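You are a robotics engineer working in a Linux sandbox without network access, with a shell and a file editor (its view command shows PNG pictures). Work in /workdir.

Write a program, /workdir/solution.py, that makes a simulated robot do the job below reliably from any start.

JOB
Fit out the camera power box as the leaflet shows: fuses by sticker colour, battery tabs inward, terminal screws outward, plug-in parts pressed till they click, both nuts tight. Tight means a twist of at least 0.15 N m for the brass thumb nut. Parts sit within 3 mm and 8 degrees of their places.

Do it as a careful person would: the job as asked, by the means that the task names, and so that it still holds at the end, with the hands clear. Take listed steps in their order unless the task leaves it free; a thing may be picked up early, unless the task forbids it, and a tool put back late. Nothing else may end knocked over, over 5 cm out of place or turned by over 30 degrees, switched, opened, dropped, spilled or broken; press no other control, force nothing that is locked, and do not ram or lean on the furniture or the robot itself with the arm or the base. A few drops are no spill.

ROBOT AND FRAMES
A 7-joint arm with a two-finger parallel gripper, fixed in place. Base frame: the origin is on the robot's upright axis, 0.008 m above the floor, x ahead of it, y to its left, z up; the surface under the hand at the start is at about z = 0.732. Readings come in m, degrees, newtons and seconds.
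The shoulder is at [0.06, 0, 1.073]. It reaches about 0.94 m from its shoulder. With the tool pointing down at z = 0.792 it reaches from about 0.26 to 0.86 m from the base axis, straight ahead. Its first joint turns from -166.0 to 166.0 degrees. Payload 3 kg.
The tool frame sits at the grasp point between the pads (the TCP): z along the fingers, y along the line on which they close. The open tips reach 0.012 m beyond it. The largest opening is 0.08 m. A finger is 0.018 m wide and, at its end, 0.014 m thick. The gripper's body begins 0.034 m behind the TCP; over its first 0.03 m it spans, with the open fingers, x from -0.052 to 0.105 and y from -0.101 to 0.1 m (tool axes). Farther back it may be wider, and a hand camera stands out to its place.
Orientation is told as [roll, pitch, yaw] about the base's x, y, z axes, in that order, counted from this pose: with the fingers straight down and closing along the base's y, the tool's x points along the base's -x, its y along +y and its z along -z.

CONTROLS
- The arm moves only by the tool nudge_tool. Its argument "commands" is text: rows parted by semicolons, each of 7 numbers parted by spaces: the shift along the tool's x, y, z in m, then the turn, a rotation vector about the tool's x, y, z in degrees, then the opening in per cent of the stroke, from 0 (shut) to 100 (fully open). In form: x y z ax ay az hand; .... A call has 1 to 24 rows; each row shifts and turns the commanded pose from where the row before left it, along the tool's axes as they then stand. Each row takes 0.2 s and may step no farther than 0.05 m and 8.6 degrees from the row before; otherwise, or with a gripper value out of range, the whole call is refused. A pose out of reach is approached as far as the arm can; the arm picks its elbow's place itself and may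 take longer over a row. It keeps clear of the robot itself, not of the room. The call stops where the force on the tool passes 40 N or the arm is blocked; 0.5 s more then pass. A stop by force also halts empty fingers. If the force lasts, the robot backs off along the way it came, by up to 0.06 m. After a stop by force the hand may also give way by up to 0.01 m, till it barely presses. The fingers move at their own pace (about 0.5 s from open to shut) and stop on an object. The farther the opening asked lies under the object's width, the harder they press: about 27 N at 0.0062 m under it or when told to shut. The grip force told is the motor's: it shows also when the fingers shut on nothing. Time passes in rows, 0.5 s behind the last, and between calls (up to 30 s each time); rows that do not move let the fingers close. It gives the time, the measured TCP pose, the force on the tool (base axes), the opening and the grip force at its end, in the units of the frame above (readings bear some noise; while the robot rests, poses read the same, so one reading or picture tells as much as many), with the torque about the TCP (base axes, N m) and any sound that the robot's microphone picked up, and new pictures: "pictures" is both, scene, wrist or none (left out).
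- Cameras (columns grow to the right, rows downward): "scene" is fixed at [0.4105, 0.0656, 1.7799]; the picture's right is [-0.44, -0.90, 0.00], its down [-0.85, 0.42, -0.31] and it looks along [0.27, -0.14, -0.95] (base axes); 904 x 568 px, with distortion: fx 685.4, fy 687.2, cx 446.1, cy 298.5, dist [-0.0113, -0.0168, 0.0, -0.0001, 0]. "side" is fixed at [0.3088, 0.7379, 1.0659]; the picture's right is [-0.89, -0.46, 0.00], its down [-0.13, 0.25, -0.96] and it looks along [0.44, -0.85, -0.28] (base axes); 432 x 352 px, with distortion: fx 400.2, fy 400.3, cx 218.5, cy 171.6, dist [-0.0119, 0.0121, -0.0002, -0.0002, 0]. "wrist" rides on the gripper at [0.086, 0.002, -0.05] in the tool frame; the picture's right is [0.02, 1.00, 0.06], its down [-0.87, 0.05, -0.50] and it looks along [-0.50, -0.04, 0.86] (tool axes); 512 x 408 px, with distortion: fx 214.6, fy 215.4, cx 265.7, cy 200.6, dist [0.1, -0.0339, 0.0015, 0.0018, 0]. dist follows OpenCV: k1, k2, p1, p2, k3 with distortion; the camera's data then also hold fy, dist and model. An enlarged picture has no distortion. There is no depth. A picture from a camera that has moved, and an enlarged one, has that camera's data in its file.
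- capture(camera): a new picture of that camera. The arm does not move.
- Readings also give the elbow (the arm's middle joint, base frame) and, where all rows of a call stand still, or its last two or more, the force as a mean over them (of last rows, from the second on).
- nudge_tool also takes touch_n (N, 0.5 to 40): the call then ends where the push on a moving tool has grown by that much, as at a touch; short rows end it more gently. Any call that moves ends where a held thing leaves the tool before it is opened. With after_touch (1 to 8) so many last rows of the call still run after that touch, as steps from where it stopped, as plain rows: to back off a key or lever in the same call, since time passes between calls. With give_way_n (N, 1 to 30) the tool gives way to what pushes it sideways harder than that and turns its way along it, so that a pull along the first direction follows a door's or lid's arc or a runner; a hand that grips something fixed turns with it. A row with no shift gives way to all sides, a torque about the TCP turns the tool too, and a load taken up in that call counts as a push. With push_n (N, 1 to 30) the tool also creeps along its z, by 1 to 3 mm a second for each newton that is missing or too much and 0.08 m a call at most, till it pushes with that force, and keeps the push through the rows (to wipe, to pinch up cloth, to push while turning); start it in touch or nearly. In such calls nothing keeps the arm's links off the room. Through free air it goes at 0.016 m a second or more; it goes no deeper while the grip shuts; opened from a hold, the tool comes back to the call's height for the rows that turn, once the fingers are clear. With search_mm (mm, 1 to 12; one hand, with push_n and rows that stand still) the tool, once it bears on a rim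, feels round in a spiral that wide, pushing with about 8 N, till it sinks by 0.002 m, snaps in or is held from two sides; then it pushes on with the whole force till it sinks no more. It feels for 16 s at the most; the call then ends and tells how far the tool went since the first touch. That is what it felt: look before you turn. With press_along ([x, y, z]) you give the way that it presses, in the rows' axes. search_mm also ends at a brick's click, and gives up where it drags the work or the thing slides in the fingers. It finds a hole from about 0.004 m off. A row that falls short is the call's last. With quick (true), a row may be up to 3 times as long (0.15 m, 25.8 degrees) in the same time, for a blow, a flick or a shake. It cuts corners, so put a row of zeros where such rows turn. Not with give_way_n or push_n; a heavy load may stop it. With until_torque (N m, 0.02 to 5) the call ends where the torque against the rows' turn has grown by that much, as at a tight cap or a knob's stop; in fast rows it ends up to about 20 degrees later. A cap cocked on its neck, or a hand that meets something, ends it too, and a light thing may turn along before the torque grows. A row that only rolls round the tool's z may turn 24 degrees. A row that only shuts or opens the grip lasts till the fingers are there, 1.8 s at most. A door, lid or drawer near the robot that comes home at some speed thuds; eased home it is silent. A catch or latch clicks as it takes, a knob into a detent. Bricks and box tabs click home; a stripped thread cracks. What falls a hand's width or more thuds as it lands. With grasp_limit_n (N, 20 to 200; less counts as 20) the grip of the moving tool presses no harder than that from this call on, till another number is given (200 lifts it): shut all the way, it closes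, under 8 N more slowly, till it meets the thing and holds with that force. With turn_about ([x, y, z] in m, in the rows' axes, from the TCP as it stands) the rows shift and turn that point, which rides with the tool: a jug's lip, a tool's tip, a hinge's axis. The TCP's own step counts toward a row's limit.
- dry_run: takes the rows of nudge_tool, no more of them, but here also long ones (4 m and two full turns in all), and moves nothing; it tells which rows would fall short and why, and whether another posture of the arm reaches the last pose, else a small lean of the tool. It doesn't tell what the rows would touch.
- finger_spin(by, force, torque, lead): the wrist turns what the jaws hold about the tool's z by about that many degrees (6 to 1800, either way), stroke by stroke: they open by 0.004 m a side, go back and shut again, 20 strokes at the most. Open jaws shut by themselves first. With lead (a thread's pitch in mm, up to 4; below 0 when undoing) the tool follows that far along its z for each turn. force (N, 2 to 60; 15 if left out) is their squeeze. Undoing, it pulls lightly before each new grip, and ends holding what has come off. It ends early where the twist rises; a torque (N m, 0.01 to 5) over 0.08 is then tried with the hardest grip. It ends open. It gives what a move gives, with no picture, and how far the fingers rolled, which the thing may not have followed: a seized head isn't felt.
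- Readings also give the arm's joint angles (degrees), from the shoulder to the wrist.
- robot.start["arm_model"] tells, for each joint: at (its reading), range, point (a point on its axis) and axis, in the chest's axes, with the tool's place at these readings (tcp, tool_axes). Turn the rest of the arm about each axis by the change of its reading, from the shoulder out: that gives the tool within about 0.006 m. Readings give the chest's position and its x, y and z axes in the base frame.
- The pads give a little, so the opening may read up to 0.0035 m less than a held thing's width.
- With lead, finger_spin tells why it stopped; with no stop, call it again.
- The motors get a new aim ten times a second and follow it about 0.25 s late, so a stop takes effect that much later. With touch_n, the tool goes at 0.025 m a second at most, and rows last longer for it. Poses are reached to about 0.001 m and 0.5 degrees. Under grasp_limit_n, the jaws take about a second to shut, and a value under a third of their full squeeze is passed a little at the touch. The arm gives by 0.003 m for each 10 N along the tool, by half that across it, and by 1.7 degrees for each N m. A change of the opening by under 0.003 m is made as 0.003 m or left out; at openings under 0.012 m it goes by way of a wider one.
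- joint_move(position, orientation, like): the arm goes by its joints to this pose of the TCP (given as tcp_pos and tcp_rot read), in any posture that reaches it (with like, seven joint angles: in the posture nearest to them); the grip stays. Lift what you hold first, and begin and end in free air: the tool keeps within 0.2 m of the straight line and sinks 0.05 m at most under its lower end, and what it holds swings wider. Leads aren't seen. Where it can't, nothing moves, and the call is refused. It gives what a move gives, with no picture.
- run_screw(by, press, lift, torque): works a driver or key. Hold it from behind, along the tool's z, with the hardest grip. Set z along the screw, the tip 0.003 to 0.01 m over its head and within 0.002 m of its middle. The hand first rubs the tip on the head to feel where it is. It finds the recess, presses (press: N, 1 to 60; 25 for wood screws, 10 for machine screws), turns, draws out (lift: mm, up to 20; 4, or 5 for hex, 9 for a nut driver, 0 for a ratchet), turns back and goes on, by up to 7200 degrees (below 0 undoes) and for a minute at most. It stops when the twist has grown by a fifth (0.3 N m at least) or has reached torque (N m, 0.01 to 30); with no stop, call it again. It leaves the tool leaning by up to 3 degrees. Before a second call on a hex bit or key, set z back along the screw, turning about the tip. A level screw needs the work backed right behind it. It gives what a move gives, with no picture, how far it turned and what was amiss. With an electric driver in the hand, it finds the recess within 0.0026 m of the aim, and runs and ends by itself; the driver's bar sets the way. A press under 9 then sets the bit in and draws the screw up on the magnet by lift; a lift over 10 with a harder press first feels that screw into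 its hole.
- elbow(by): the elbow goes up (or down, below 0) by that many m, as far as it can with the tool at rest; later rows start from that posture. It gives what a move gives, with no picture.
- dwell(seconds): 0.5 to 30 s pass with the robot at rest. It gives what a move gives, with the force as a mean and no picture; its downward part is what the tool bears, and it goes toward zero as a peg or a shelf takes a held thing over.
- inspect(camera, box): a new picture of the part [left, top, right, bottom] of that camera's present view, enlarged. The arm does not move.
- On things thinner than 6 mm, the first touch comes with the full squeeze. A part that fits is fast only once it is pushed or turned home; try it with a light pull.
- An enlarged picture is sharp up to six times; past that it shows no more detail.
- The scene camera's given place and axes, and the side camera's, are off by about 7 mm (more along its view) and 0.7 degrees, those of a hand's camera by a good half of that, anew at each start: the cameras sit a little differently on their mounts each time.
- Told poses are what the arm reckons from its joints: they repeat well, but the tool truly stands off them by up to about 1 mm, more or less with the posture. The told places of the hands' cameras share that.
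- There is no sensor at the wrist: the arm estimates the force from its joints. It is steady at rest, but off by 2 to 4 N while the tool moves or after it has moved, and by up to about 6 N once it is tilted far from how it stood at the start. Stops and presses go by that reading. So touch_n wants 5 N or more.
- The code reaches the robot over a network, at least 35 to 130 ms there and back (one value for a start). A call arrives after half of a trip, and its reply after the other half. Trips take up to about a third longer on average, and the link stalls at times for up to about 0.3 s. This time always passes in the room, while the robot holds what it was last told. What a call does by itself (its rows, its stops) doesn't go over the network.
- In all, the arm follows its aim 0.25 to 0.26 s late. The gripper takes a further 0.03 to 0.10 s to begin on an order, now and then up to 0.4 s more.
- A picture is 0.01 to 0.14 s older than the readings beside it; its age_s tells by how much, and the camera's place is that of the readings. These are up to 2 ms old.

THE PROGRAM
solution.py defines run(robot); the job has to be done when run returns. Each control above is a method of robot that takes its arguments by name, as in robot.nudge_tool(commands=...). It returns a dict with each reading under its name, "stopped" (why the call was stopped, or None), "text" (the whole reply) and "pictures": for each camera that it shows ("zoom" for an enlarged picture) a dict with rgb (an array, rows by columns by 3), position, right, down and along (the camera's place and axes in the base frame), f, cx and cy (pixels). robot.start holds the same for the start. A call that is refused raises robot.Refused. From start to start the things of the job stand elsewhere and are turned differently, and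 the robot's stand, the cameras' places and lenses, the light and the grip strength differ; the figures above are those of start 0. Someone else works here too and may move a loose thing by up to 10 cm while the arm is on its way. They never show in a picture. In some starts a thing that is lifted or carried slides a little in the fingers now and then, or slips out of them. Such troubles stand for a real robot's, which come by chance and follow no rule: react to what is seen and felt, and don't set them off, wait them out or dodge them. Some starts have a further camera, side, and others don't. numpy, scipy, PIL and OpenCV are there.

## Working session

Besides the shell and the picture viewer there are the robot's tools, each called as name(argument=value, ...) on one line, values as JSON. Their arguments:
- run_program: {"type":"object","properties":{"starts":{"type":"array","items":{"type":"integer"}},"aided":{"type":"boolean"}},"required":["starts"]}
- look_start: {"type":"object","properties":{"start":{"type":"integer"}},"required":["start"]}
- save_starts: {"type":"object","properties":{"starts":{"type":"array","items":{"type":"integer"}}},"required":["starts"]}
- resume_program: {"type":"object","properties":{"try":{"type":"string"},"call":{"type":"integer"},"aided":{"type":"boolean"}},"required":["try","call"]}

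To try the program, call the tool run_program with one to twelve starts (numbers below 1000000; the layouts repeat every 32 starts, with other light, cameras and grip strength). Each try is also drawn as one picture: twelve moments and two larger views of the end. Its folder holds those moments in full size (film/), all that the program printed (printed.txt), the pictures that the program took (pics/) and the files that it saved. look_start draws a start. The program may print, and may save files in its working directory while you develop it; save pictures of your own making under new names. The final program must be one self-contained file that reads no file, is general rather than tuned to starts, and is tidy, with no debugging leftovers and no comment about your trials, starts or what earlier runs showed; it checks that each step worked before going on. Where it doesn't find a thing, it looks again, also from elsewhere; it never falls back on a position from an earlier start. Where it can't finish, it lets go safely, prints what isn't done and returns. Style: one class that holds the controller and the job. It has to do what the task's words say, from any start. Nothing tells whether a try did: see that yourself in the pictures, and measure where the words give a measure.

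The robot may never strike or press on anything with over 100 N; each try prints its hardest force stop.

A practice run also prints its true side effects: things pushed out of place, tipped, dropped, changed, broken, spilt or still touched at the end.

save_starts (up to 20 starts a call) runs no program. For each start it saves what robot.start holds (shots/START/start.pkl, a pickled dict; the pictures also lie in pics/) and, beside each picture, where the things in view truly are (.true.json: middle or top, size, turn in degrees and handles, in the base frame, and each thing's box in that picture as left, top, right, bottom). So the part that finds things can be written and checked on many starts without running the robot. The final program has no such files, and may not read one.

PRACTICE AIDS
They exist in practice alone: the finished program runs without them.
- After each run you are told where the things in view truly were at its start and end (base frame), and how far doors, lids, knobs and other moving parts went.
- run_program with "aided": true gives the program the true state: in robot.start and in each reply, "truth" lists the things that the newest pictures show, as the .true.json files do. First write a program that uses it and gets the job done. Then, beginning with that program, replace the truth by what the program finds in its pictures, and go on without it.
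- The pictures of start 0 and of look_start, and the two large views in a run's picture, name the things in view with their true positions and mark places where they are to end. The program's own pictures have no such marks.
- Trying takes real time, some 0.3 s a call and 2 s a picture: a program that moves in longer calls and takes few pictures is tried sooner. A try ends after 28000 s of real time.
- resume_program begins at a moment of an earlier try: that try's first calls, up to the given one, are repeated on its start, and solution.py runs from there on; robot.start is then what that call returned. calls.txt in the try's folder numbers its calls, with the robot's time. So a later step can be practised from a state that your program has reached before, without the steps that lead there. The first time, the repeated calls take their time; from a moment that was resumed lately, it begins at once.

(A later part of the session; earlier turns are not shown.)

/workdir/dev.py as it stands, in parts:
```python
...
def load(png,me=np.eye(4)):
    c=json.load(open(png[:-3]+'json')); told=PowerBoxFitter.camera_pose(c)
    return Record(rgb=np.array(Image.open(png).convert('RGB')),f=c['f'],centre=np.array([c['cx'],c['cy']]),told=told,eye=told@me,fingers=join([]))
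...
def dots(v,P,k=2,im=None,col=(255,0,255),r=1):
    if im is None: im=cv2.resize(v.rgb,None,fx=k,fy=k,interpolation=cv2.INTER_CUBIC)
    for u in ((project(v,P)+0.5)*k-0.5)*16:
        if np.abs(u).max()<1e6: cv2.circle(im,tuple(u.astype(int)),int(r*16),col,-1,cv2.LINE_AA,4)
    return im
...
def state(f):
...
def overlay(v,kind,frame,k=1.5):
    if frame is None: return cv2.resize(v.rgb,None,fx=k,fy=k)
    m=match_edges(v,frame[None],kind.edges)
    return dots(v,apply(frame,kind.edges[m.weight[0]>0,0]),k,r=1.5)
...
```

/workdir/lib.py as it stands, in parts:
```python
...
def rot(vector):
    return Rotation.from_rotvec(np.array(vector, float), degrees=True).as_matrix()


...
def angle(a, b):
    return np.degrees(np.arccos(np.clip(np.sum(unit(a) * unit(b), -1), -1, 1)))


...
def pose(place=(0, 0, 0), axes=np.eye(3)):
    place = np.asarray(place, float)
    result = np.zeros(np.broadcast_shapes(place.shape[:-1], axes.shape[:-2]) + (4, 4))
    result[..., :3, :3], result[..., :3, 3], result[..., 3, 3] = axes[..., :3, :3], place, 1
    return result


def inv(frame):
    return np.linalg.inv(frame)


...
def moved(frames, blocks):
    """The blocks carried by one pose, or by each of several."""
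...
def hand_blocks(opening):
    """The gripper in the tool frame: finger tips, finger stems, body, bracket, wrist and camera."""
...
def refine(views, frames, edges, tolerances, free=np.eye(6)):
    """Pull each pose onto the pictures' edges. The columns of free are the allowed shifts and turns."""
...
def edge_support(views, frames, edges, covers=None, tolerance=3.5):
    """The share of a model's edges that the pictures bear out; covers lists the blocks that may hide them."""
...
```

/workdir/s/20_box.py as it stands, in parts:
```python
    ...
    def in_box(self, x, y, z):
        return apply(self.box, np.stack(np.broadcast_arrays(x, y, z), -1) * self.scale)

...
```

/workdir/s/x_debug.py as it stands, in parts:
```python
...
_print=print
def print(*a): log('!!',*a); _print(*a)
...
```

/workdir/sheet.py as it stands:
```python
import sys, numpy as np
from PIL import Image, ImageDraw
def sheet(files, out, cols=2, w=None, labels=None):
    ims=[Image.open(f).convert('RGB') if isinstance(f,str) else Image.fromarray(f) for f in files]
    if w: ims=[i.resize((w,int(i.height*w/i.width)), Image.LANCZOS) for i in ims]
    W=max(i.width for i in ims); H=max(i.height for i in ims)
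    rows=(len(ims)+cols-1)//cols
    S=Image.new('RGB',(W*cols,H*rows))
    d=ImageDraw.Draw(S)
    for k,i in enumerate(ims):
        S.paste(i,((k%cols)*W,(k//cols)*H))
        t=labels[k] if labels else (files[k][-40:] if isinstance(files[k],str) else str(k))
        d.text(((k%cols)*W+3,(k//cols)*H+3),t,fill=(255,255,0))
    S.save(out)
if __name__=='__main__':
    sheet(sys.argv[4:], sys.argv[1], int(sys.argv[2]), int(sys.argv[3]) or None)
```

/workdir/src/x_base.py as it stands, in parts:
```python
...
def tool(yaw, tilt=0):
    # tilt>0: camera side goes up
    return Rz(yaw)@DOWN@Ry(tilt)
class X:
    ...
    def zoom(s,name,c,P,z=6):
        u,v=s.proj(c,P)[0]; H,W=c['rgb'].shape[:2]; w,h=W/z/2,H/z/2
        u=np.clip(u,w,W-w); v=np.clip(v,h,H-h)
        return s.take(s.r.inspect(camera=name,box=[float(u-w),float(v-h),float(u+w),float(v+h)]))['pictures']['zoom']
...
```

```bash
cd /workdir && cat s/30_parts.py s/40_search.py; cat dev.py | head -60
```

```text
    # -------------------------------------------------------------------------- seeing the parts

    def colour_mask(self, view, colour):
        if not hasattr(view, 'masks'):
            logs = np.log(cv2.GaussianBlur(view.rgb.astype(np.float32), (0, 0), 1) + 8) - self.cast
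            red, blue, light = logs[..., 0] - logs[..., 1], logs[..., 2] - logs[..., 1], logs.mean(-1)
            around = cv2.morphologyEx(light, cv2.MORPH_CLOSE, np.ones((17, 17), np.uint8))
            is_red = (red > 0.35 + 0.4 * np.abs(blue)) & (blue < 0.4 * red)
            is_green = (red + blue < -0.58) & (red < -0.3) & (blue < -0.18)
            is_blue, is_grey = (blue > 0.2) & (red < 0), (np.abs(red) < 0.2) & (np.abs(blue) < 0.25)
            view.masks = {
                'red': is_red, 'grey': is_grey, 'green': is_green, 'not green': ~is_green,
                'amber': (blue < -0.3) & (red > -0.1) & ~is_red,
                'purple': (blue > 0.25) & (red > 0.08) & (blue > 0.6 * red),
                'black': is_grey | (light < np.percentile(light[::4, ::4], 70) - 0.3),
                'by red': ndimage.maximum_filter(is_red, 23), 'by blue': ndimage.maximum_filter(is_blue, 23),
                'ink': light < around - 0.25,
            }
        return view.masks[colour]

    def unexplained(self, view, colour, margin=0.5, also=()):
        """Where the colour shows apart from the known parts and these further blocks."""
        known = [part.blocks for part in self.parts if part.kind.colour == colour or part.kind.shape == 'battery']
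        mask = self.colour_mask(view, colour) & ~silhouette(view, join([*known, *also]), margin)
        return cv2.morphologyEx(mask.astype(np.uint8), cv2.MORPH_OPEN, np.ones((3, 3)))

    def spots_seen(self, views, frame, spots, colour, covers):
        """For each spot that faces a camera, whether it has this colour."""
        seen = []
        for view in views:
            points, eye = apply(frame, spots[:, 0]), view.eye[:3, 3]
            pixels = project(view, points)
            shown = (angle(spots[:, 1] @ frame[:3, :3].T, eye - points) < 77) & in_picture(view, pixels)
            shown &= ~hidden(points, eye, join([covers, view.fingers]))
            seen += list(sample(self.colour_mask(view, colour), pixels[shown]))
        return np.array(seen, float)

    def rate(self, views, kind, frames, around):
        """How well each pose of the part agrees with the pictures in edges, colour and marks."""
        solid = kind.blocks.copy()
        solid[0, :2, 4] *= 0.72 if kind.shape == 'nut' else 1
        covers = [join([around, moved(frame, solid)]) for frame in frames]
        scores = edge_support(views, frames, kind.edges, covers)
        if kind.large:
            crosswise = kind.edges[np.abs(kind.edges[:, 1, 0]) < 0.9]
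            scores = np.minimum(scores, 1.45 * edge_support(views, frames, crosswise, covers))
        for i, frame in enumerate(frames):
            if scores[i] > 0.25:
                spots = kind.spots
                if kind.colour == 'grey' or kind.shape == 'nut':
                    spots = spots[spots[:, 1] @ frame[2, :3] > 0.55]
                coloured = self.spots_seen(views, frame, spots, kind.colour, covers[i])
                scores[i] *= min(1, 1.25 * (1 + coloured.sum()) / (1 + len(coloured)))
                marks = np.concatenate([[0.5]] + [self.spots_seen(views, frame, spot, colour, covers[i])
                                                  for colour, spot in kind.marks])
                scores[i] *= 0.75 + 0.5 * marks.mean()
            else:
                scores[i] = 0
        return scores * (0.7 if kind.shape in ('battery', 'supply') else 1)

    def guesses_by_colour(self, views, kind, point):
        """Poses of all attitudes where the part's colour lies thickest in every view."""
        steps = np.arange(-18, 19, 2.0)
        heights = np.arange(self.in_box(0, 0, TABLE)[2] + 2, point[2] + 35, 2)
        grid = np.stack(np.meshgrid(point[0] + steps, point[1] + steps, heights), -1).reshape(-1, 3)
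        depth = 1
        for view in views:
            mask = self.unexplained(view, kind.colour)
            cv2.fillPoly(mask, [c for c in cv2.findContours(mask, cv2.RETR_LIST, cv2.CHAIN_APPROX_SIMPLE)[0]
                                if cv2.contourArea(c) < 2500], 1)
            from_rim = cv2.distanceTransform(np.pad(mask[1:-1, 1:-1], 1), cv2.DIST_L2, 3)
            depth = depth * sample(from_rim, project(view, grid))
        places, least = [], max(4, 0.3 * depth.max())
        while len(places) < 4 and depth.max() > least:
            places.append(grid[depth.argmax()])
            depth[norm(grid - places[-1]) < 9] = 0
        faces = rot([(0, 0, 0)] if len(kind.turns) == 24 else [(0, 0, 0), (90, 0, 0), (0, 90, 0)])
        leans = rot([(0, 0, 0), (35, 0, 0), (-35, 0, 0), (0, 35, 0), (0, -35, 0)])
        yaws = spins(20)[:5 if len(kind.turns) == 24 else 10]
        axes = (yaws[:, None, None] @ leans[:, None] @ faces).reshape(-1, 3, 3)
        return pose(np.reshape(places, (-1, 1, 3)), axes).reshape(-1, 4, 4)

    def guesses_by_lines(self, views, kind):
        """Poses, upright or on its side, in which a straight line in a picture is a long top edge of the part."""
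        guesses = []
        for view in views:
            lines = [cv2.createLineSegmentDetector().detect(channel)[0] for channel in cv2.split(view.rgb)[:2]]
            lines = np.concatenate([np.zeros((0, 1, 4))] + [found for found in lines if found is not None])
            for level, roll in ((TABLE, 0), (MAT + 3, 0), (RIM - 10, 0), (MAT - 3, 90)):
                length, width, height = np.abs(rot(X * roll) @ kind.half)
                ends = on_level(view, lines.reshape(-1, 2, 2), self.in_box(0, 0, level)[2] + 2 * height)
                share = norm(ends[:, 1] - ends[:, 0]) / (2 * length)
                for start, end in ends[(share > 0.45) & (share < 1.15)]:
                    frame = pose((start + end) / 2, rot(Z * bearing(end - start)))
                    spare = length - norm(end - start) / 2
                    guesses += [frame @ pose((x, side * width, -height), rot(X * roll))
                                for side in (-1, 1) for x in ((-spare, spare) if spare > 4 else (0,))]
        guesses = np.reshape(guesses, (-1, 4, 4))
        inner = inner_points(kind, guesses)
        share = np.mean([sample(self.colour_mask(view, kind.colour), project(view, inner)) for view in views], (0, 2))
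        guesses = guesses[share > 0.6]
        return guesses[np.abs(clearance(moved(guesses, kind.blocks), self.obstacles(), 15.0)[:, 0]) < 12]

    @staticmethod
    def at_rest(kind, frames, around):
        """Whether the part would lie on something in these poses without sinking into it."""
        bodies, is_stud = moved(frames, kind.blocks), around[:, :2, 4].max(1) < 4
        sunk = -clearance(bodies, around[~is_stud]).min(1)
        return (clearance(bodies, around).min(1) < 1.8) & (sunk < (5 if kind.shape == 'nut' else 2))

    def locate(self, views, kind, point, hints=()):
        """The part's best pose near a point, and its score."""
        seats = [step.seat for step in self.steps if step.kind.shape == kind.shape and not step.done]
        seats += [place for place, merit in self.holder_places(kind) if not merit]
        hints = [*hints, *(seat for seat in seats if norm(seat[:3, 3] - point) < (100 if kind.large else 25))]
        guesses = self.guesses_by_lines(views, kind) if kind.large else self.guesses_by_colour(views, kind, point)
        if not len(guesses) + len(hints):
            return None, 0
        frames = refine(views, np.array([*guesses, *hints]), kind.core, (30, 20, 12))
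        near = norm((frames[:, :3, 3] - point)[:, :2]) < (100 if kind.large else 22)
        frames = frames[np.argsort(-edge_support(views, frames, kind.core) * near)[:min(80, max(1, near.sum()))]]
        frames = refine(views, frames, kind.core, (10, 6, 4))
        nudges = pose(np.vstack([np.zeros(3)] + [np.eye(3) * length for length in (-6, -3, -1.2, 1.2, 3, 6)]))
        for _ in range(2):
            frames = best_distinct(frames, edge_support(views, frames, kind.core), 4)
            level = (levelled(frames)[:, None] @ nudges).reshape(-1, 4, 4)
            frames = refine(views, np.concatenate([frames, level, frames[0] @ nudges]), kind.core, (10, 6, 4, 3))
        frames = best_distinct(frames, edge_support(views, frames, kind.core), 4 if len(kind.turns) > 4 else 10)
        frames = np.array([*(frames[:, None] @ kind.turns).reshape(-1, 4, 4), *hints])
        frames = np.concatenate([refine(views, frames, kind.edges, (7, 4, 3)),
                                 refine(views, levelled(frames), kind.edges, (7, 4, 3), np.eye(6)[:, [0, 1, 2, 5]])])
        around = self.obstacles()
        frames = frames[self.at_rest(kind, frames, around)]
        if not len(frames):
            return None, 0
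        around = around[clearance(around, moved(frames, kind.blocks[:1])[:, 0], 60.0) < 60]
        scores = self.rate(views, kind, frames, around)
        scores *= np.where(angle(upmost(frames), Z) < 0.2, 1, 0.88 if kind.large else 0.97)
        return frames[scores.argmax()], scores.max()

    # -------------------------------------------------------------------------- keeping track of the parts

    def note(self, kind, frame):
        frame = min(frame @ kind.alike, key=lambda variant: round(angle(upmost(variant), Z)))
        self.parts.append(Record(kind=kind, frame=frame, blocks=moved(frame, kind.blocks), fitted=False, set_out=0))
        return self.parts[-1]

    def forget(self, part):
        self.parts = without(self.parts, [part])

    def missing(self):
        wanted = Counter(step.kind.name for step in self.steps) - Counter(part.kind.name for part in self.parts)
        return [self.kinds[name] for name in wanted]

    def study(self, point, kinds, attempt=0, hints=()):
        """Look closely at a place and note the part of one of these kinds that lies there, if any."""
        size = max(kind.half.max() for kind in kinds)
        distance, width = (165, 110) if size < 12.5 else (165, 140) if size < 30 else (200, 220)
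        views = self.look_at(point, distance, width, attempt=attempt)
        fits = [(*self.locate(views, kind, point, hints), kind) for kind in kinds if views]
        frame, score, kind = max(fits, key=lambda fit: fit[1], default=(None, 0, None))
        expected = score > 0 and any(norm((frame - hint)[:3, 3]) < 3 for hint in hints)
        return self.note(kind, frame) if score > (0.44 if expected or attempt > 1 else 0.5) else None

    def in_work_area(self, points):
        x, y, z = apply(inv(self.box), points).T / self.scale
        at_leaflet, in_bin = (y > 215) & (x > -200) & (x < 290), (x > 490) & (y > 10)
        return (np.abs(x) < 680) & (y > -400) & (y < 330) & (z < 100) & ~at_leaflet & ~in_bin

    def surface_behind(self, view, point):
        """Where the line of sight through a point comes to rest on something."""
        points = np.array([on_level(view, project(view, point), height)
                           for height in self.in_box(0, 0, np.arange(108, TABLE + 4, -4))[:, 2]])
        return points[max(0, np.sum(~hidden(points - 4 * Z, view.eye[:3, 3], self.obstacles())) - 1)]

    def outlines(self, view, kind, least):
        """The likeliest places of a large part in a wide picture; it stands out from the mat by its lack of colour."""
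        frames = self.guesses_by_lines([view], kind)
        frames = frames[self.in_work_area(frames[:, :3, 3])]
        if not len(frames):
            return []
        frames = refine([view], frames, kind.core, (8, 5, 3, 2), np.eye(6)[:, [0, 1, 5]])
        mat, box = (silhouette(view, self.on_site(b)) for b in (block(*MAT_AREA, MAT, MAT), block(*BOX_AREA, MAT, RIM)))
        share = sample(mat & ~box & self.colour_mask(view, 'grey'), project(view, inner_points(kind, frames))).mean(1)
        scores = edge_support([view], frames, kind.edges, tolerance=2.5) * (1 + 2 * np.minimum(share, 0.6))
        places = []
        while len(places) < 2 and scores.max() > least:
            places.append(frames[scores.argmax(), :3, 3])
            scores[norm(frames[:, :3, 3] - places[-1]) < 50] = 0
        return places

    def traces(self, view, attempt):
        """Places in a wide picture where missing parts may lie, each with the kinds that it may be."""
        large = [kind for kind in self.missing() if kind.large]
        for kind in large[::-1]:
            yield from ((point, large) for point in self.outlines(view, kind, 0.35 if attempt else 0.7))
        printed = {'green': [block(x, y, width, depth, 0, top) for x, y, width, depth, top in SOCKETS['terminal']]}
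        for x, kind in zip(COLUMNS, self.stickers):
            printed.setdefault(kind.colour, []).append(block(x, 0, *STICKER, -1, 0))
        for colour in ('amber', 'green', 'purple', 'red'):
            kinds = [kind for kind in self.missing() if kind.colour == colour]
            mask = self.unexplained(view, colour, 2, [self.on_site(join(printed.get(colour, [])))])
            for blob in blobs(view, mask, self.box[2, 3] - 8) if kinds else ():
                ends = [np.append((blob.centre[:2] + end) / 2, blob.centre[2]) for end in blob.hull]
                for point in [blob.centre] + (ends if blob.sides[1] > 50 else []):
                    point = self.surface_behind(view, point)
                    if 40 < blob.area < 4000 and self.in_work_area(point):
                        yield point, kinds

    def has_gone(self, view, part):
        """Whether a picture shows that the part is no longer where it was."""
        seen = self.spots_seen([view], part.frame, part.kind.spots, part.kind.colour, self.obstacles([part]))
        if len(seen) < 4 or not in_picture(view, project(view, corners(part.blocks))).all():
            return False
        if part.kind.large and edge_support([view], part.frame[None], part.kind.edges, [self.obstacles()]) < 0.3:
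            return True
        return seen.mean() < 0.25

    def search(self, near):
        """Sweep the work area, starting near a point, till all parts are accounted for."""
        for attempt, spots in enumerate((SURVEY, SURVEY + OUTSKIRTS, SURVEY)):
            tried = []
            for spot in sorted((self.in_box(x, y, MAT) for x, y in spots), key=lambda spot: norm(spot - near)):
                if attempt and not self.missing():
                    return
                for view in self.look_at(spot, 320, 520, (0,), attempt):
                    for part in [part for part in self.loose_parts() if self.has_gone(view, part)]:
                        self.forget(part)
                        self.study(part.frame[:3, 3], [part.kind], 0, [part.frame])
                    while self.follow_trace(view, tried, attempt):
                        pass

    def follow_trace(self, view, tried, attempt):
        """Study the next place that the picture points to; returns whether there was one."""
        for point, kinds in self.traces(view, attempt):
            group, radius = ('large', 35) if kinds[0].large else (kinds[0].colour, 10)
            if not any(group == other and norm(point - place) < radius for place, other in tried):
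                if not self.study(point, kinds, attempt):
                    tried.append((point, group))
                return True
        return False

    def look_again(self, part, attempts=(0, 1)):
        """The part as it lies now."""
        self.forget(part)
        for attempt in attempts:
            found = self.study(part.frame[:3, 3], [part.kind], attempt, [part.frame])
            if found:
                found.set_out = part.set_out
                return found
        raise RuntimeError(f'the {part.kind.name} is no longer where it was')

import pickle,glob,json,time,sys,os
from PIL import Image
from sheet import sheet
src=''.join(open(f).read() for f in sorted(glob.glob('/workdir/s/[0-9]*.py')))
open('/workdir/lib.py','w').write(src)
from lib import *
np.set_printoptions(precision=2, suppress=True, linewidth=200)
def load(png,me=np.eye(4)):
    c=json.load(open(png[:-3]+'json')); told=PowerBoxFitter.camera_pose(c)
    return Record(rgb=np.array(Image.open(png).convert('RGB')),f=c['f'],centre=np.array([c['cx'],c['cy']]),told=told,eye=told@me,fingers=join([]))
def data():
    for f in sorted(glob.glob('/workdir/runs/*/data.pkl')):
        D=pickle.load(open(f,'rb')); D['n']=int(f.split('start')[1].split('/')[0]); yield D
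def job(D=None):
    j=PowerBoxFitter(Record(start=pickle.load(open('/workdir/shots/0/start.pkl','rb'))))
    if D: j.box,j.scale,j.mount_error,j.mount=D['box'],D['scale'],D['me'],D['mount']
    if D: j.kinds=kit(j.scale); j.read_colours(D['cal'][0]); j.mat=j.mat_home=j.box; j.note_slide(np.eye(4),False)
    return j
def dots(v,P,k=2,im=None,col=(255,0,255),r=1):
    if im is None: im=cv2.resize(v.rgb,None,fx=k,fy=k,interpolation=cv2.INTER_CUBIC)
    for u in ((project(v,P)+0.5)*k-0.5)*16:
        if np.abs(u).max()<1e6: cv2.circle(im,tuple(u.astype(int)),int(r*16),col,-1,cv2.LINE_AA,4)
    return im
def fulljob(D):
    j=job(D); j.steps=sum(j.list_steps(),[]); j.keep_out=moved(j.box,scaled(keep_out_blocks(),j.scale)); return j
def describe(j,part,m):
    if m is None: return 'NONE'
    f=lambda T:'t%.0f/r%.0f'%(np.degrees(np.arctan2(T[2,0],-T[2,2])),np.degrees(np.arcsin(T[2,1])))
    g=inv(m.hold)
    if m.goal=='drag': return 'drag %s %.0f o%.0f'%(((m.place-part.frame)[:3,3]@j.box[:3,:2]).round(),rotvec(m.place@inv(part.frame))[2],m.opening)
    return '%s%s %s>%s c%s o%.0f,%.0f n%d'%(m.goal,'*' if m.askew else '',f(m.tool),f(m.place@g),'xyz'[np.abs(g[:3,1]).argmax()],m.opening-m.width,m.release-m.width,j.turns_needed(part.kind,m.place))+(' h%d'%round((-apply(inv(j.box),m.place[:3,3])[0]/j.scale-160)/37) if m.goal=='holder' else '')
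def state(f):
    D=pickle.load(open(f,'rb')); j=job()
    j.box,j.scale,j.mount_error,j.mount,j.cast=D['box'],D['scale'],D['me'],D['mount'],D['cast']
    j.kinds=kit(j.scale); j.stickers=[j.kinds[n] for n in D['stickers']]
    j.mat,j.mat_home=D.get('mat',j.box),D.get('mat_home',j.box); j.note_slide(np.eye(4),False); j.keep_out=moved(j.mat_home,scaled(keep_out_blocks(),j.scale))
    j.steps=sum(j.list_steps(),[])
    for s,d in zip(j.steps,D['done']): s.done=d
    for n,fr,fit,so in D['parts']: j.note(j.kinds[n],fr).__dict__.update(set_out=so,fitted=fit)
    j.tool,j.aim,j.gap,j.opening=D['tool'],D['aim'],D['gap'],D['opening']
    return j,D
def overlay(v,kind,frame,k=1.5):
    if frame is None: return cv2.resize(v.rgb,None,fx=k,fy=k)
    m=match_edges(v,frame[None],kind.edges)
    return dots(v,apply(frame,kind.edges[m.weight[0]>0,0]),k,r=1.5)
def pics(r):
    c=[int(l.split()[0]) for l in open('runs/%s/calls.txt'%r) if 'inspect' in l]
    return dict(zip(c,sorted(glob.glob('runs/%s/pics/*_zoom.png'%r),key=lambda p:int(p.split('/')[-1].split('_')[0]))))
```

```bash
cd /workdir && sed -n 303,319p runs/051_start64/calls.txt | cut -c1-200
cat > s/x_t.py <<'E'
def run(robot):
    for c in ('wrist','scene'):
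        p=robot.capture(camera=c)['pictures'][c]
    robot.inspect(camera='wrist',box=[190,270,340,390])
    print(robot.start['text'])
E
./mk s/x_t.py
```

```text
303 622.0 s nudge_tool
304 622.0 s inspect
305 627.4 s nudge_tool
306 629.1 s nudge_tool
307 631.5 s nudge_tool
308 632.4 s nudge_tool
309 633.4 s nudge_tool
310 636.7 s nudge_tool
311 638.0 s nudge_tool
312 638.8 s nudge_tool
313 639.5 s nudge_tool
314 640.3 s nudge_tool
315 642.6 s nudge_tool
316 663.2 s finger_spin
317 665.2 s finger_spin
318 667.9 s nudge_tool
319 667.9 s inspect
1899 solution.py
```

resume_program(try="051_start64", call=315)

```text
start 64: the program crashed; ended at 643 s after 3 calls; force stops 0; side effects: psu nut1 is still touched; picture: runs/052_start64/film.png
truly, at the start (base frame, m): stand-by battery middle [0.741, -0.416, 0.766], turned 170.0 degrees; battery strap middle [0.628, -0.403, 0.753], turned 87.0 degrees; orange fuse middle [0.733, 0.228, 0.744], turned -131.0 degrees; terminal block middle [0.54, 0.314, 0.739], turned 101.0 degrees; purple fuse middle [0.777, 0.293, 0.741], turned 87.0 degrees; terminal block middle [0.508, 0.102, 0.739], turned 22.0 degrees; red fuse middle [0.668, 0.18, 0.744], turned 140.0 degrees; terminal block middle [0.65, 0.278, 0.749], turned 37.0 degrees; red fuse middle [0.685, 0.082, 0.752], turned -94.0 degrees; terminal block middle [0.575, 0.277, 0.749], turned -84.0 degrees; orange fuse middle [0.737, 0.262, 0.744], turned 152.0 degrees; terminal block middle [0.648, 0.097, 0.749], turned 129.0 degrees; purple fuse middle [0.732, 0.185, 0.744], turned 154.0 degrees; terminal block middle [0.59, 0.212, 0.749], turned 50.0 degrees; relay middle [0.685, -0.301, 0.755], turned 40.0 degrees; supply module middle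 [0.821, 0.094, 0.756], turned 173.0 degrees
truly, at the end (base frame, m): stand-by battery middle [0.755, -0.183, 0.77], turned -87.0 degrees; battery strap middle [0.754, -0.185, 0.799], turned 92.0 degrees; orange fuse middle [0.733, 0.228, 0.744], turned -131.0 degrees; terminal block middle [0.54, 0.314, 0.739], turned 101.0 degrees; purple fuse middle [0.777, 0.293, 0.741], turned 87.0 degrees; terminal block middle [0.508, 0.102, 0.739], turned 22.0 degrees; red fuse middle [0.668, 0.18, 0.744], turned 140.0 degrees; terminal block middle [0.65, 0.278, 0.749], turned 37.0 degrees; red fuse middle [0.685, 0.082, 0.752], turned -94.0 degrees; terminal block middle [0.575, 0.277, 0.749], turned -84.0 degrees; orange fuse middle [0.737, 0.262, 0.744], turned 152.0 degrees; terminal block middle [0.648, 0.097, 0.749], turned 129.0 degrees; purple fuse middle [0.732, 0.185, 0.744], turned 154.0 degrees; terminal block middle [0.59, 0.212, 0.749], turned 50.0 degrees; relay middle [0.685, -0.301, 0.755], turned 40.0 degrees; supply module middle [0.749, -0.03, 0.76], turned 92.0 degrees
Traceback (most recent call last):
  File "solution.py", line 1899, in run
    print(robot.start['text'])
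    ~~~~~^^^^^^^^^^^^^^^^^^^^^
  File "solution.py", line 1815, in print
    def print(*a): log('!!',*a); _print(*a)
                   ~~~^^^^^^^^^
  File "solution.py", line 1813, in log
    def log(*a): _print('%d'%SPY.n,*a,file=_log,flush=True)
                             ^^^^^
AttributeError: 'NoneType' object has no attribute 'n'
```

```bash
cd /workdir && ls runs/052_start64/pics/*.png; python -c "
from PIL import Image
import glob
f=sorted(glob.glob('runs/052_start64/pics/*.png'))
ims=[Image.open(x).convert('RGB') for x in f if 'scene' not in x]
ims=[i.resize((640,510)) for i in ims]
o=Image.new('RGB',(640*len(ims),510))
for k,i in enumerate(ims): o.paste(i,(640*k,0))
o.save('t.png')"
```

```text
runs/052_start64/pics/362_wrist.png
runs/052_start64/pics/363_scene.png
runs/052_start64/pics/364_zoom.png
```

View /workdir/t.png

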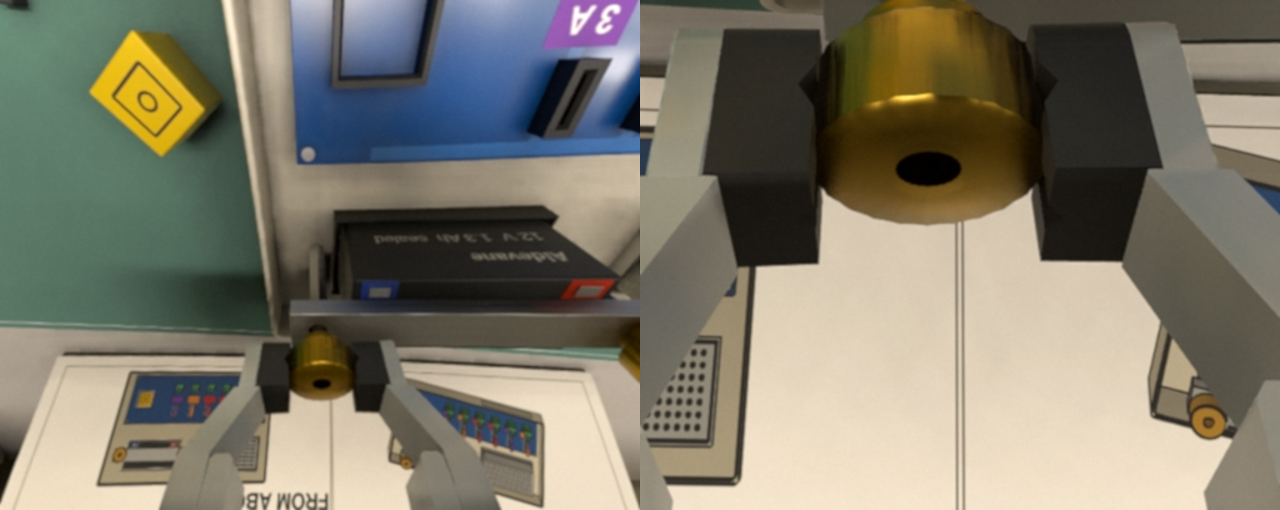

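```bash
cd /workdir && cat > s/x_t.py <<'E'
def run(robot):
    robot.inspect(camera='wrist',box=[200,235,315,327])
    _print(robot.start['text'])
    r=robot.nudge_tool(commands='0 0 -0.004 0 0 0 0')
    robot.inspect(camera='wrist',box=[200,235,315,327]); _print(r['force'])
    r=robot.nudge_tool(commands='0 0 -0.008 0 0 0 0')
    robot.inspect(camera='wrist',box=[200,235,315,327]); _print(r['force'])
E
./mk s/x_t.py
```

```text
1901 solution.py
```

resume_program(try="051_start64", call=315)

```text
start 64: the program ran to its end; ended at 644 s after 5 calls; force stops 0; side effects: psu nut1 is still touched; picture: runs/053_start64/film.png
truly, at the start (base frame, m): stand-by battery middle [0.741, -0.416, 0.766], turned 170.0 degrees; battery strap middle [0.628, -0.403, 0.753], turned 87.0 degrees; orange fuse middle [0.733, 0.228, 0.744], turned -131.0 degrees; terminal block middle [0.54, 0.314, 0.739], turned 101.0 degrees; purple fuse middle [0.777, 0.293, 0.741], turned 87.0 degrees; terminal block middle [0.508, 0.102, 0.739], turned 22.0 degrees; red fuse middle [0.668, 0.18, 0.744], turned 140.0 degrees; terminal block middle [0.65, 0.278, 0.749], turned 37.0 degrees; red fuse middle [0.685, 0.082, 0.752], turned -94.0 degrees; terminal block middle [0.575, 0.277, 0.749], turned -84.0 degrees; orange fuse middle [0.737, 0.262, 0.744], turned 152.0 degrees; terminal block middle [0.648, 0.097, 0.749], turned 129.0 degrees; purple fuse middle [0.732, 0.185, 0.744], turned 154.0 degrees; terminal block middle [0.59, 0.212, 0.749], turned 50.0 degrees; relay middle [0.685, -0.301, 0.755], turned 40.0 degrees; supply module middle [0.821, 0.094, 0.756], turned 173.0 degrees
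truly, at the end (base frame, m): stand-by battery middle [0.755, -0.183, 0.77], turned -87.0 degrees; battery strap middle [0.754, -0.185, 0.799], turned 92.0 degrees; orange fuse middle [0.733, 0.228, 0.744], turned -131.0 degrees; terminal block middle [0.54, 0.314, 0.739], turned 101.0 degrees; purple fuse middle [0.777, 0.293, 0.741], turned 87.0 degrees; terminal block middle [0.508, 0.102, 0.739], turned 22.0 degrees; red fuse middle [0.668, 0.18, 0.744], turned 140.0 degrees; terminal block middle [0.65, 0.278, 0.749], turned 37.0 degrees; red fuse middle [0.685, 0.082, 0.752], turned -94.0 degrees; terminal block middle [0.575, 0.277, 0.749], turned -84.0 degrees; orange fuse middle [0.737, 0.262, 0.744], turned 152.0 degrees; terminal block middle [0.648, 0.097, 0.749], turned 129.0 degrees; purple fuse middle [0.732, 0.185, 0.744], turned 154.0 degrees; terminal block middle [0.59, 0.212, 0.749], turned 50.0 degrees; relay middle [0.685, -0.301, 0.755], turned 40.0 degrees; supply module middle [0.749, -0.03, 0.76], turned 92.0 degrees
time_s: 642.6
tcp_pos: [0.7589, -0.2419, 0.8235]
tcp_rot: [-0.1, 0.1, 2.3]
force: [5.4, -3.3, -2.0]
torque: [-0.23, 0.29, -0.35]
finger_gap: 0.0218
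gripper_force: 39.3
joint angles: [-14.6, 51.9, -6.0, 76.6, 5.9, 51.8, -24.3]
elbow: [0.347, -0.0842, 1.2029]
joints allow a turn about the tool's z of: [160.0, -200.0]
chest position: [0.0004, 0.0, 1.073]
chest axes: [[1.0, 0.0, -0.0002], [0.0, 1.0, 0.0001], [0.0002, -0.0001, 1.0]]
stopped in row 7: the force on the tool changed by as much as was asked; the commanded pose now lies on the row's line, as far along as the tool got
[1.1, -0.7, 0.1]
[0.8, -1.1, 0.8]
```

```bash
cd /workdir && cat runs/053_start64/printed.txt | head -20; cat > q1.py <<'E'
from dev import *
j,D=state('runs/051_start64/0321_state.pkl')
fs=sorted(glob.glob('runs/053_start64/pics/*zoom.png'))
ims=[]
for k,f in enumerate(fs):
    v=load(f,j.mount_error)
    st=j.steps[4]
    P=np.concatenate([j.in_box(173+3*np.cos(a),95.3+3*np.sin(a),np.array([49.4,61.5])) for a in np.linspace(0,6.28,16)])
    im=dots(v,P,1,col=(255,0,255))
    ims.append(im)
Image.fromarray(np.hstack(ims)).save('t.png')
E
python q1.py
```

```text
time_s: 642.6
tcp_pos: [0.7589, -0.2419, 0.8235]
tcp_rot: [-0.1, 0.1, 2.3]
force: [5.4, -3.3, -2.0]
torque: [-0.23, 0.29, -0.35]
finger_gap: 0.0218
gripper_force: 39.3
joint angles: [-14.6, 51.9, -6.0, 76.6, 5.9, 51.8, -24.3]
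elbow: [0.347, -0.0842, 1.2029]
joints allow a turn about the tool's z of: [160.0, -200.0]
chest position: [0.0004, 0.0, 1.073]
chest axes: [[1.0, 0.0, -0.0002], [0.0, 1.0, 0.0001], [0.0002, -0.0001, 1.0]]
stopped in row 7: the force on the tool changed by as much as was asked; the commanded pose now lies on the row's line, as far along as the tool got
[1.1, -0.7, 0.1]
[0.8, -1.1, 0.8]
```

View /workdir/t.png

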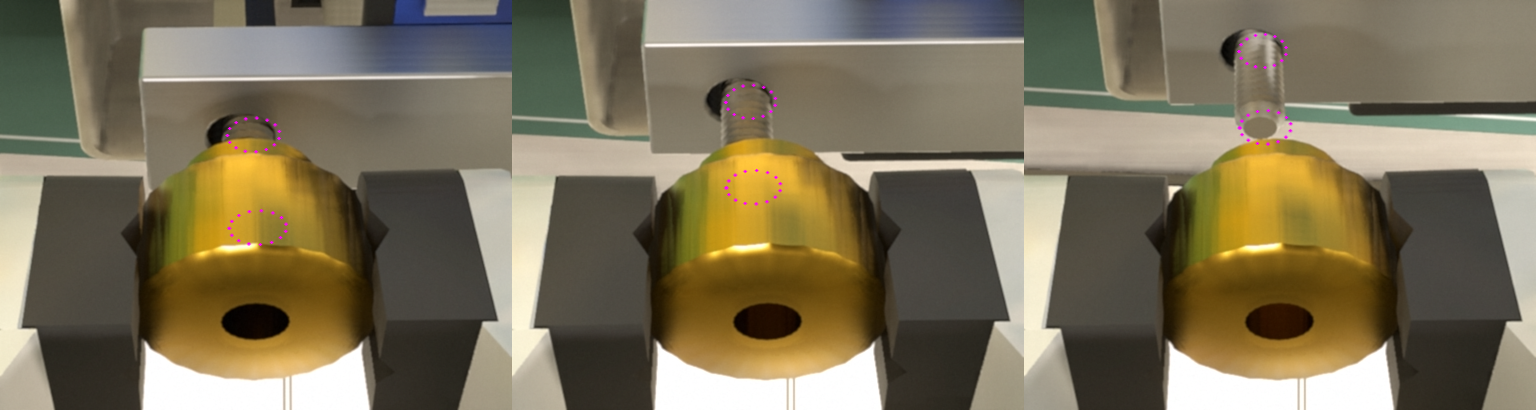

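```bash
cd /workdir && cat > s/x_t.py <<'E'
def run(robot):
    robot.inspect(camera='wrist',box=[190,225,325,333])
    r=robot.start; p0=np.array(r['tcp_pos']); _print(r['tcp_rot'],r['force'],r['finger_gap'],r['joint angles'])
    for k in range(7):
        r=robot.finger_spin(by=300,force=15,torque=0.07,lead=1.0)
        _print((np.array(r['tcp_pos'])-p0)*1000,r['tcp_rot'],r['force'],r['finger_gap'],r['joint angles'][6],r['time_s'],[l for l in r['text'].split('\n') if 'roll' in l or 'stopp' in l])
        robot.inspect(camera='wrist',box=[190,225,325,333])
E
./mk s/x_t.py; cat sheet.py
```

```text
1901 solution.py
import sys, numpy as np
from PIL import Image, ImageDraw
def sheet(files, out, cols=2, w=None, labels=None):
    ims=[Image.open(f).convert('RGB') if isinstance(f,str) else Image.fromarray(f) for f in files]
    if w: ims=[i.resize((w,int(i.height*w/i.width)), Image.LANCZOS) for i in ims]
    W=max(i.width for i in ims); H=max(i.height for i in ims)
    rows=(len(ims)+cols-1)//cols
    S=Image.new('RGB',(W*cols,H*rows))
    d=ImageDraw.Draw(S)
    for k,i in enumerate(ims):
        S.paste(i,((k%cols)*W,(k//cols)*H))
        t=labels[k] if labels else (files[k][-40:] if isinstance(files[k],str) else str(k))
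        d.text(((k%cols)*W+3,(k//cols)*H+3),t,fill=(255,255,0))
    S.save(out)
if __name__=='__main__':
    sheet(sys.argv[4:], sys.argv[1], int(sys.argv[2]), int(sys.argv[3]) or None)
```

resume_program(try="049_start64", call=277)

```text
start 64: the program ran to its end; ended at 654 s after 15 calls; force stops 0; side effects: the hand isn't clear of psu strap; picture: runs/054_start64/film.png
truly, at the start (base frame, m): stand-by battery middle [0.741, -0.416, 0.766], turned 170.0 degrees; battery strap middle [0.628, -0.403, 0.753], turned 87.0 degrees; orange fuse middle [0.733, 0.228, 0.744], turned -131.0 degrees; terminal block middle [0.54, 0.314, 0.739], turned 101.0 degrees; purple fuse middle [0.777, 0.293, 0.741], turned 87.0 degrees; terminal block middle [0.508, 0.102, 0.739], turned 22.0 degrees; red fuse middle [0.668, 0.18, 0.744], turned 140.0 degrees; terminal block middle [0.65, 0.278, 0.749], turned 37.0 degrees; red fuse middle [0.685, 0.082, 0.752], turned -94.0 degrees; terminal block middle [0.575, 0.277, 0.749], turned -84.0 degrees; orange fuse middle [0.737, 0.262, 0.744], turned 152.0 degrees; terminal block middle [0.648, 0.097, 0.749], turned 129.0 degrees; purple fuse middle [0.732, 0.185, 0.744], turned 154.0 degrees; terminal block middle [0.59, 0.212, 0.749], turned 50.0 degrees; relay middle [0.685, -0.301, 0.755], turned 40.0 degrees; supply module middle [0.821, 0.094, 0.756], turned 173.0 degrees
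truly, at the end (base frame, m): stand-by battery middle [0.738, -0.183, 0.77], turned -93.0 degrees; battery strap middle [0.737, -0.184, 0.799], turned 86.0 degrees; orange fuse middle [0.733, 0.228, 0.744], turned -131.0 degrees; terminal block middle [0.54, 0.314, 0.739], turned 101.0 degrees; purple fuse middle [0.777, 0.293, 0.741], turned 87.0 degrees; terminal block middle [0.508, 0.102, 0.739], turned 22.0 degrees; red fuse middle [0.668, 0.18, 0.744], turned 140.0 degrees; terminal block middle [0.65, 0.278, 0.749], turned 37.0 degrees; red fuse middle [0.685, 0.082, 0.752], turned -94.0 degrees; terminal block middle [0.575, 0.277, 0.749], turned -84.0 degrees; orange fuse middle [0.737, 0.262, 0.744], turned 152.0 degrees; terminal block middle [0.648, 0.097, 0.749], turned 129.0 degrees; purple fuse middle [0.732, 0.185, 0.744], turned 154.0 degrees; terminal block middle [0.59, 0.212, 0.749], turned 50.0 degrees; relay middle [0.685, -0.301, 0.755], turned 40.0 degrees; supply module middle [0.747, -0.029, 0.76], turned 87.0 degrees
[0.0, 0.0, -93.6] [0.6, -0.6, 0.9] 0.0218 [13.6, 48.0, -28.7, 90.8, 28.4, 48.6, 67.4]
[ 0.3 -0.6 -1.3] [-0.4, 0.1, -33.7] [0.0, 1.7, 1.1] 0.035 17.4 471.1 ['fingers rolled: 300.0']
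[ 0.4  0.4 -3.3] [-0.5, 0.4, 26.4] [-1.0, 0.7, -0.2] 0.035 -34.8 501.3 ['fingers rolled: 300.0']
[-0.3  0.5 -4.8] [-0.5, -0.8, -93.4] [-0.1, 0.3, 0.9] 0.035 72.9 523.8 ['fingers rolled: 300.0']
[-0.2  0.1 -6.2] [-1.3, -0.3, -33.4] [1.1, 1.9, 2.0] 0.035 19.9 552.6 ['fingers rolled: 300.0']
[-0.2  0.4 -7.6] [-1.0, 1.0, 27.7] [0.2, 1.8, 2.1] 0.035 -34.1 590.1 ['fingers rolled: 300.0']
[ 0.   1.6 -8. ] [0.7, 0.8, 76.1] [0.3, 1.1, 1.3] 0.035 -78.1 643.1 ['fingers rolled: 207.0', 'stopped: the twist at the wrist rose to the torque asked for']
[ 0.   1.7 -8.1] [0.6, 0.8, 76.7] [0.1, 0.5, 2.1] 0.035 -78.6 654.1 ['fingers rolled: 0.0', 'stopped: the twist at the wrist rose to the torque asked for']
```

```bash
cd /workdir && cat > q2.py <<'E'
import sys,glob
from PIL import Image
fs=sorted(glob.glob('runs/%s/pics/*zoom.png'%sys.argv[1]),key=lambda p:int(p.split('/')[-1].split('_')[0]))
o=Image.new('RGB',(384*4,306*((len(fs)+3)//4)))
for k,f in enumerate(fs): o.paste(Image.open(f).convert('RGB').resize((384,306)),(384*(k%4),306*(k//4)))
o.save('t.png')
E
python q2.py 054_start64
```

```text
(no output)
```

View /workdir/t.png

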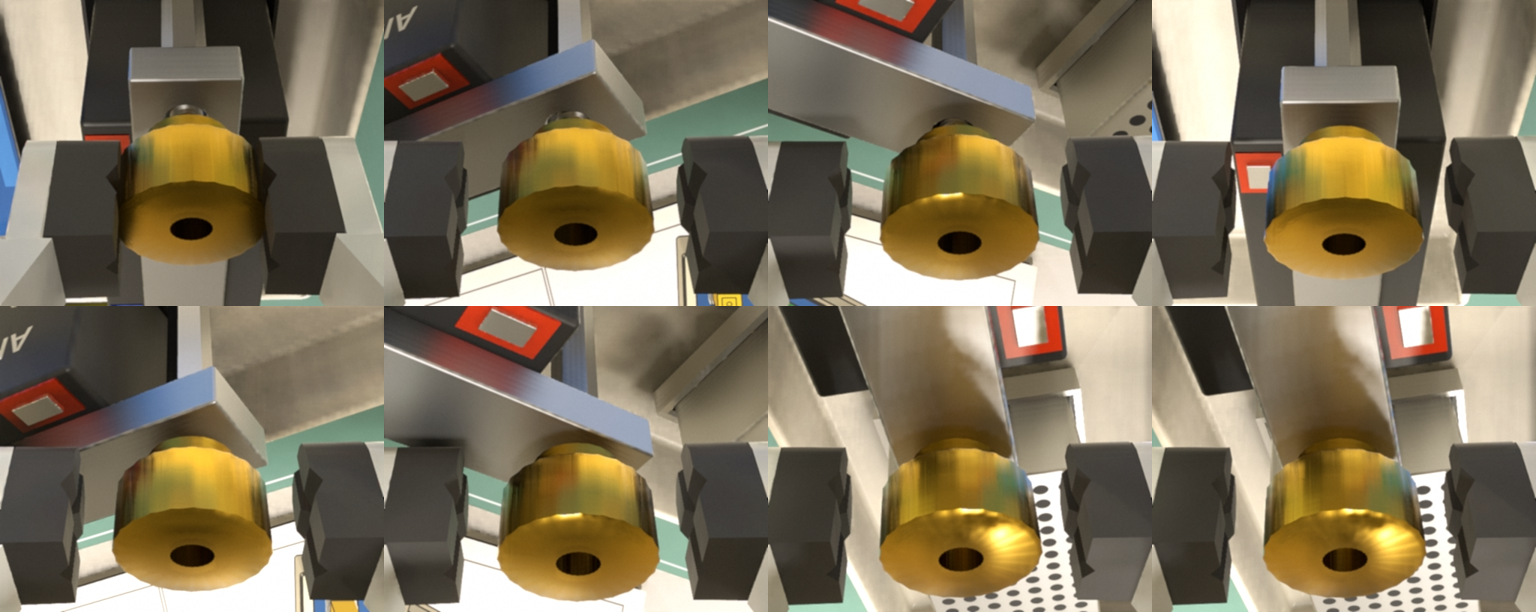

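```bash
cd /workdir && grep -n "def match_edges" -A32 s/00_head.py; grep -n "def hand_blocks" -A22 s/00_head.py; cat s/x_hand.py | head -20
```

```text
354:def match_edges(view, frames, edges):
355-    """Pair a model's edges, in each of several poses, with the nearest edges in the picture."""
356-    if not hasattr(view, 'tree'):
357-        find_edges(view)
358-    local = inv(view.eye) @ frames
359-    point, along, first, second = np.einsum('hij,nkj->khni', local[:, :3, :3], edges, optimize=True)
360-    point = point + local[:, None, :3, 3]
361-    facing = [np.sum(normal * unit(point), -1) < -0.03 for normal in (first, second)]
362-    size = np.maximum(point[..., 2], 1) / view.f
363-    pixels = point[..., :2] / size[..., None] + view.centre
364-    across = np.cross(point, along)
365-    across /= np.maximum(norm(across[..., :2]), 1e-9)[..., None]
366-    sharp = angle(edges[:, 2], edges[:, 3]) > 45
367-    shown = np.where(sharp, facing[0] | facing[1], facing[0] ^ facing[1]) & in_picture(view, pixels)
368-    distance, nearest = np.zeros(shown.shape), np.zeros(shown.shape, int)
369-    distance[shown], nearest[shown] = view.tree.query(edge_keys(pixels[shown], across[shown], 14), eps=0.3)
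370-    target = view.points[nearest]
371-    weight = shown * np.where(facing[0] & facing[1], 0.4, 1.0) * norm(np.cross(unit(point), along))
372-    return Record(weight=weight, target=target, normal=across[..., :2], across=across @ view.eye[:3, :3].T,
373-                  error=np.sum((target - pixels) * across[..., :2], -1) * size, distance=distance)
374-
375-
229:def hand_blocks(opening):
230-    """The gripper in the tool frame: finger tips, finger stems, body, bracket, wrist and camera."""
231-    tips = [block(0, s * (opening / 2 + 7), 17.5, 14, -7, 12) for s in (-1, 1)]
232-    stems = [block(0, s * (opening / 2 + 16), 21, 22, -34, -9) for s in (-1, 1)]
233-    body = [block(0, 0, 44, 196, -50, -34), block(0, 0, 62, 204, -105, -50), block(-40, 0, 24, 32, -88, -45),
234-            block(0, 0, 110, 110, -260, -105)]
235-    camera = moved(pose((90.5, 0, -66.5), rot(Y * -34)), block(0, 0, 27, 40, -14, 14))
236-    return join([*tips, *stems, *body, camera])
237-
238-
239-# A set of edges is an array (n, 4, 3): a point, the edge's direction and the normals of its two faces.
240-
241-def rectangle(x, y, width, depth):
242-    return np.array([(-1, -1), (1, -1), (1, 1), (-1, 1)]) * (width / 2, depth / 2) + (x, y)
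243-
244-
245-def circle(x, y, radius, count=24):
246-    turn = np.arange(count) * 2 * np.pi / count
247-    return np.column_stack([np.cos(turn), np.sin(turn)]) * radius / np.cos(np.pi / count) + (x, y)
248-
249-
250-def line_edges(start, end, normals, spacing):
251-    count = max(1, round(norm(end - start) / spacing))

def run(robot):
    import re
    t0=time.time(); r=Spy(robot); j=PowerBoxFitter(r)
    j.measure_box(); rng=np.random.default_rng(0)
    for P,op in ((j.in_box(30,-200,TABLE),0),(j.in_box(0,-92,MAT),0),(j.in_box(30,-200,TABLE),25)):
        a=bearing(P-SHOULDER); j.opening=op
        T=pose(P+Z*12,tool_axes(a+90)); j.travel(shifted(T,Z*70))
        for step in (1,1.5,2.5,5):
            out=[]
            for i in range(8):
                j.travel(shifted(T,Z*(3*step+2+rng.uniform(0,3))))
                s=j.follow(between(j.aim,shifted(T,-Z*8),step),touch_n=7)
                out.append((re.findall(r'limit at (\d+)',s or '') or ['-'])[0])
            log(op,step,out)
        j.move(shifted(j.aim,Z*70))
    log(r.last['joint angles']); d=r.elbow(by=-0.1); log(d['joint angles'],d['tcp_pos']); d=r.elbow(by=0.3); log(d['text'])
```

```bash
cd /workdir && cat > q3.py <<'E'
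from dev import *
j,D=state('runs/051_start64/0321_state.pkl')
fs=sorted(glob.glob('runs/053_start64/pics/*zoom.png'))+sorted(glob.glob('runs/054_start64/pics/*zoom.png'))[:5]
kind=j.kinds['nut']; ims=[]
hold=pose((0,0,7),rot(X*180))
for f in fs:
    v=load(f,j.mount_error); tool=v.told@inv(j.mount); v.fingers=moved(tool,hand_blocks(22)[:4])
    slides = pose(np.mgrid[-9:10:3, :1, -4:7:2].reshape(3, -1).T)
    out=[]
    for free in (np.eye(6)[:,:3],np.eye(6)):
        frames=refine([v],tool@slides@hold,kind.edges,(20,12,7,4),free)
        sc=edge_support([v],frames,kind.edges)
        F=inv(tool)@frames[sc.argmax()]; out+=[F[:3,3].round(1),angle(F[:3,2],-Z).round(1),sc.max().round(2)]
    print(*out)
    ims.append(overlay(v,kind,frames[sc.argmax()],0.75))
sheet(ims,'t.png',4)
E
python q3.py
```

```text
[0.8 0.3 4.6] 0.0 0.38 [3.1 0.3 3.1] 2.6 0.4
[0.8 0.4 4.6] 0.0 0.38 [2.9 0.3 3.2] 2.3 0.39
[0.7 0.3 4.7] 0.0 0.38 [-2.6  0.5  6.1] 0.9 0.37
[-0.   0.3  5.8] 0.0 0.39 [0.9 0.3 5.2] 1.4 0.39
[0.1 0.3 4.8] 0.0 0.47 [1.2 0.3 4.2] 1.2 0.44
[1.2 0.3 2.9] 0.0 0.45 [2.1 0.3 2.3] 1.1 0.47
[-0.5  0.4  3.7] 0.0 0.45 [0.1 0.4 3.4] 1.4 0.47
[0.1 0.4 2.6] 0.0 0.44 [1.5 0.4 1.7] 1.8 0.45
```

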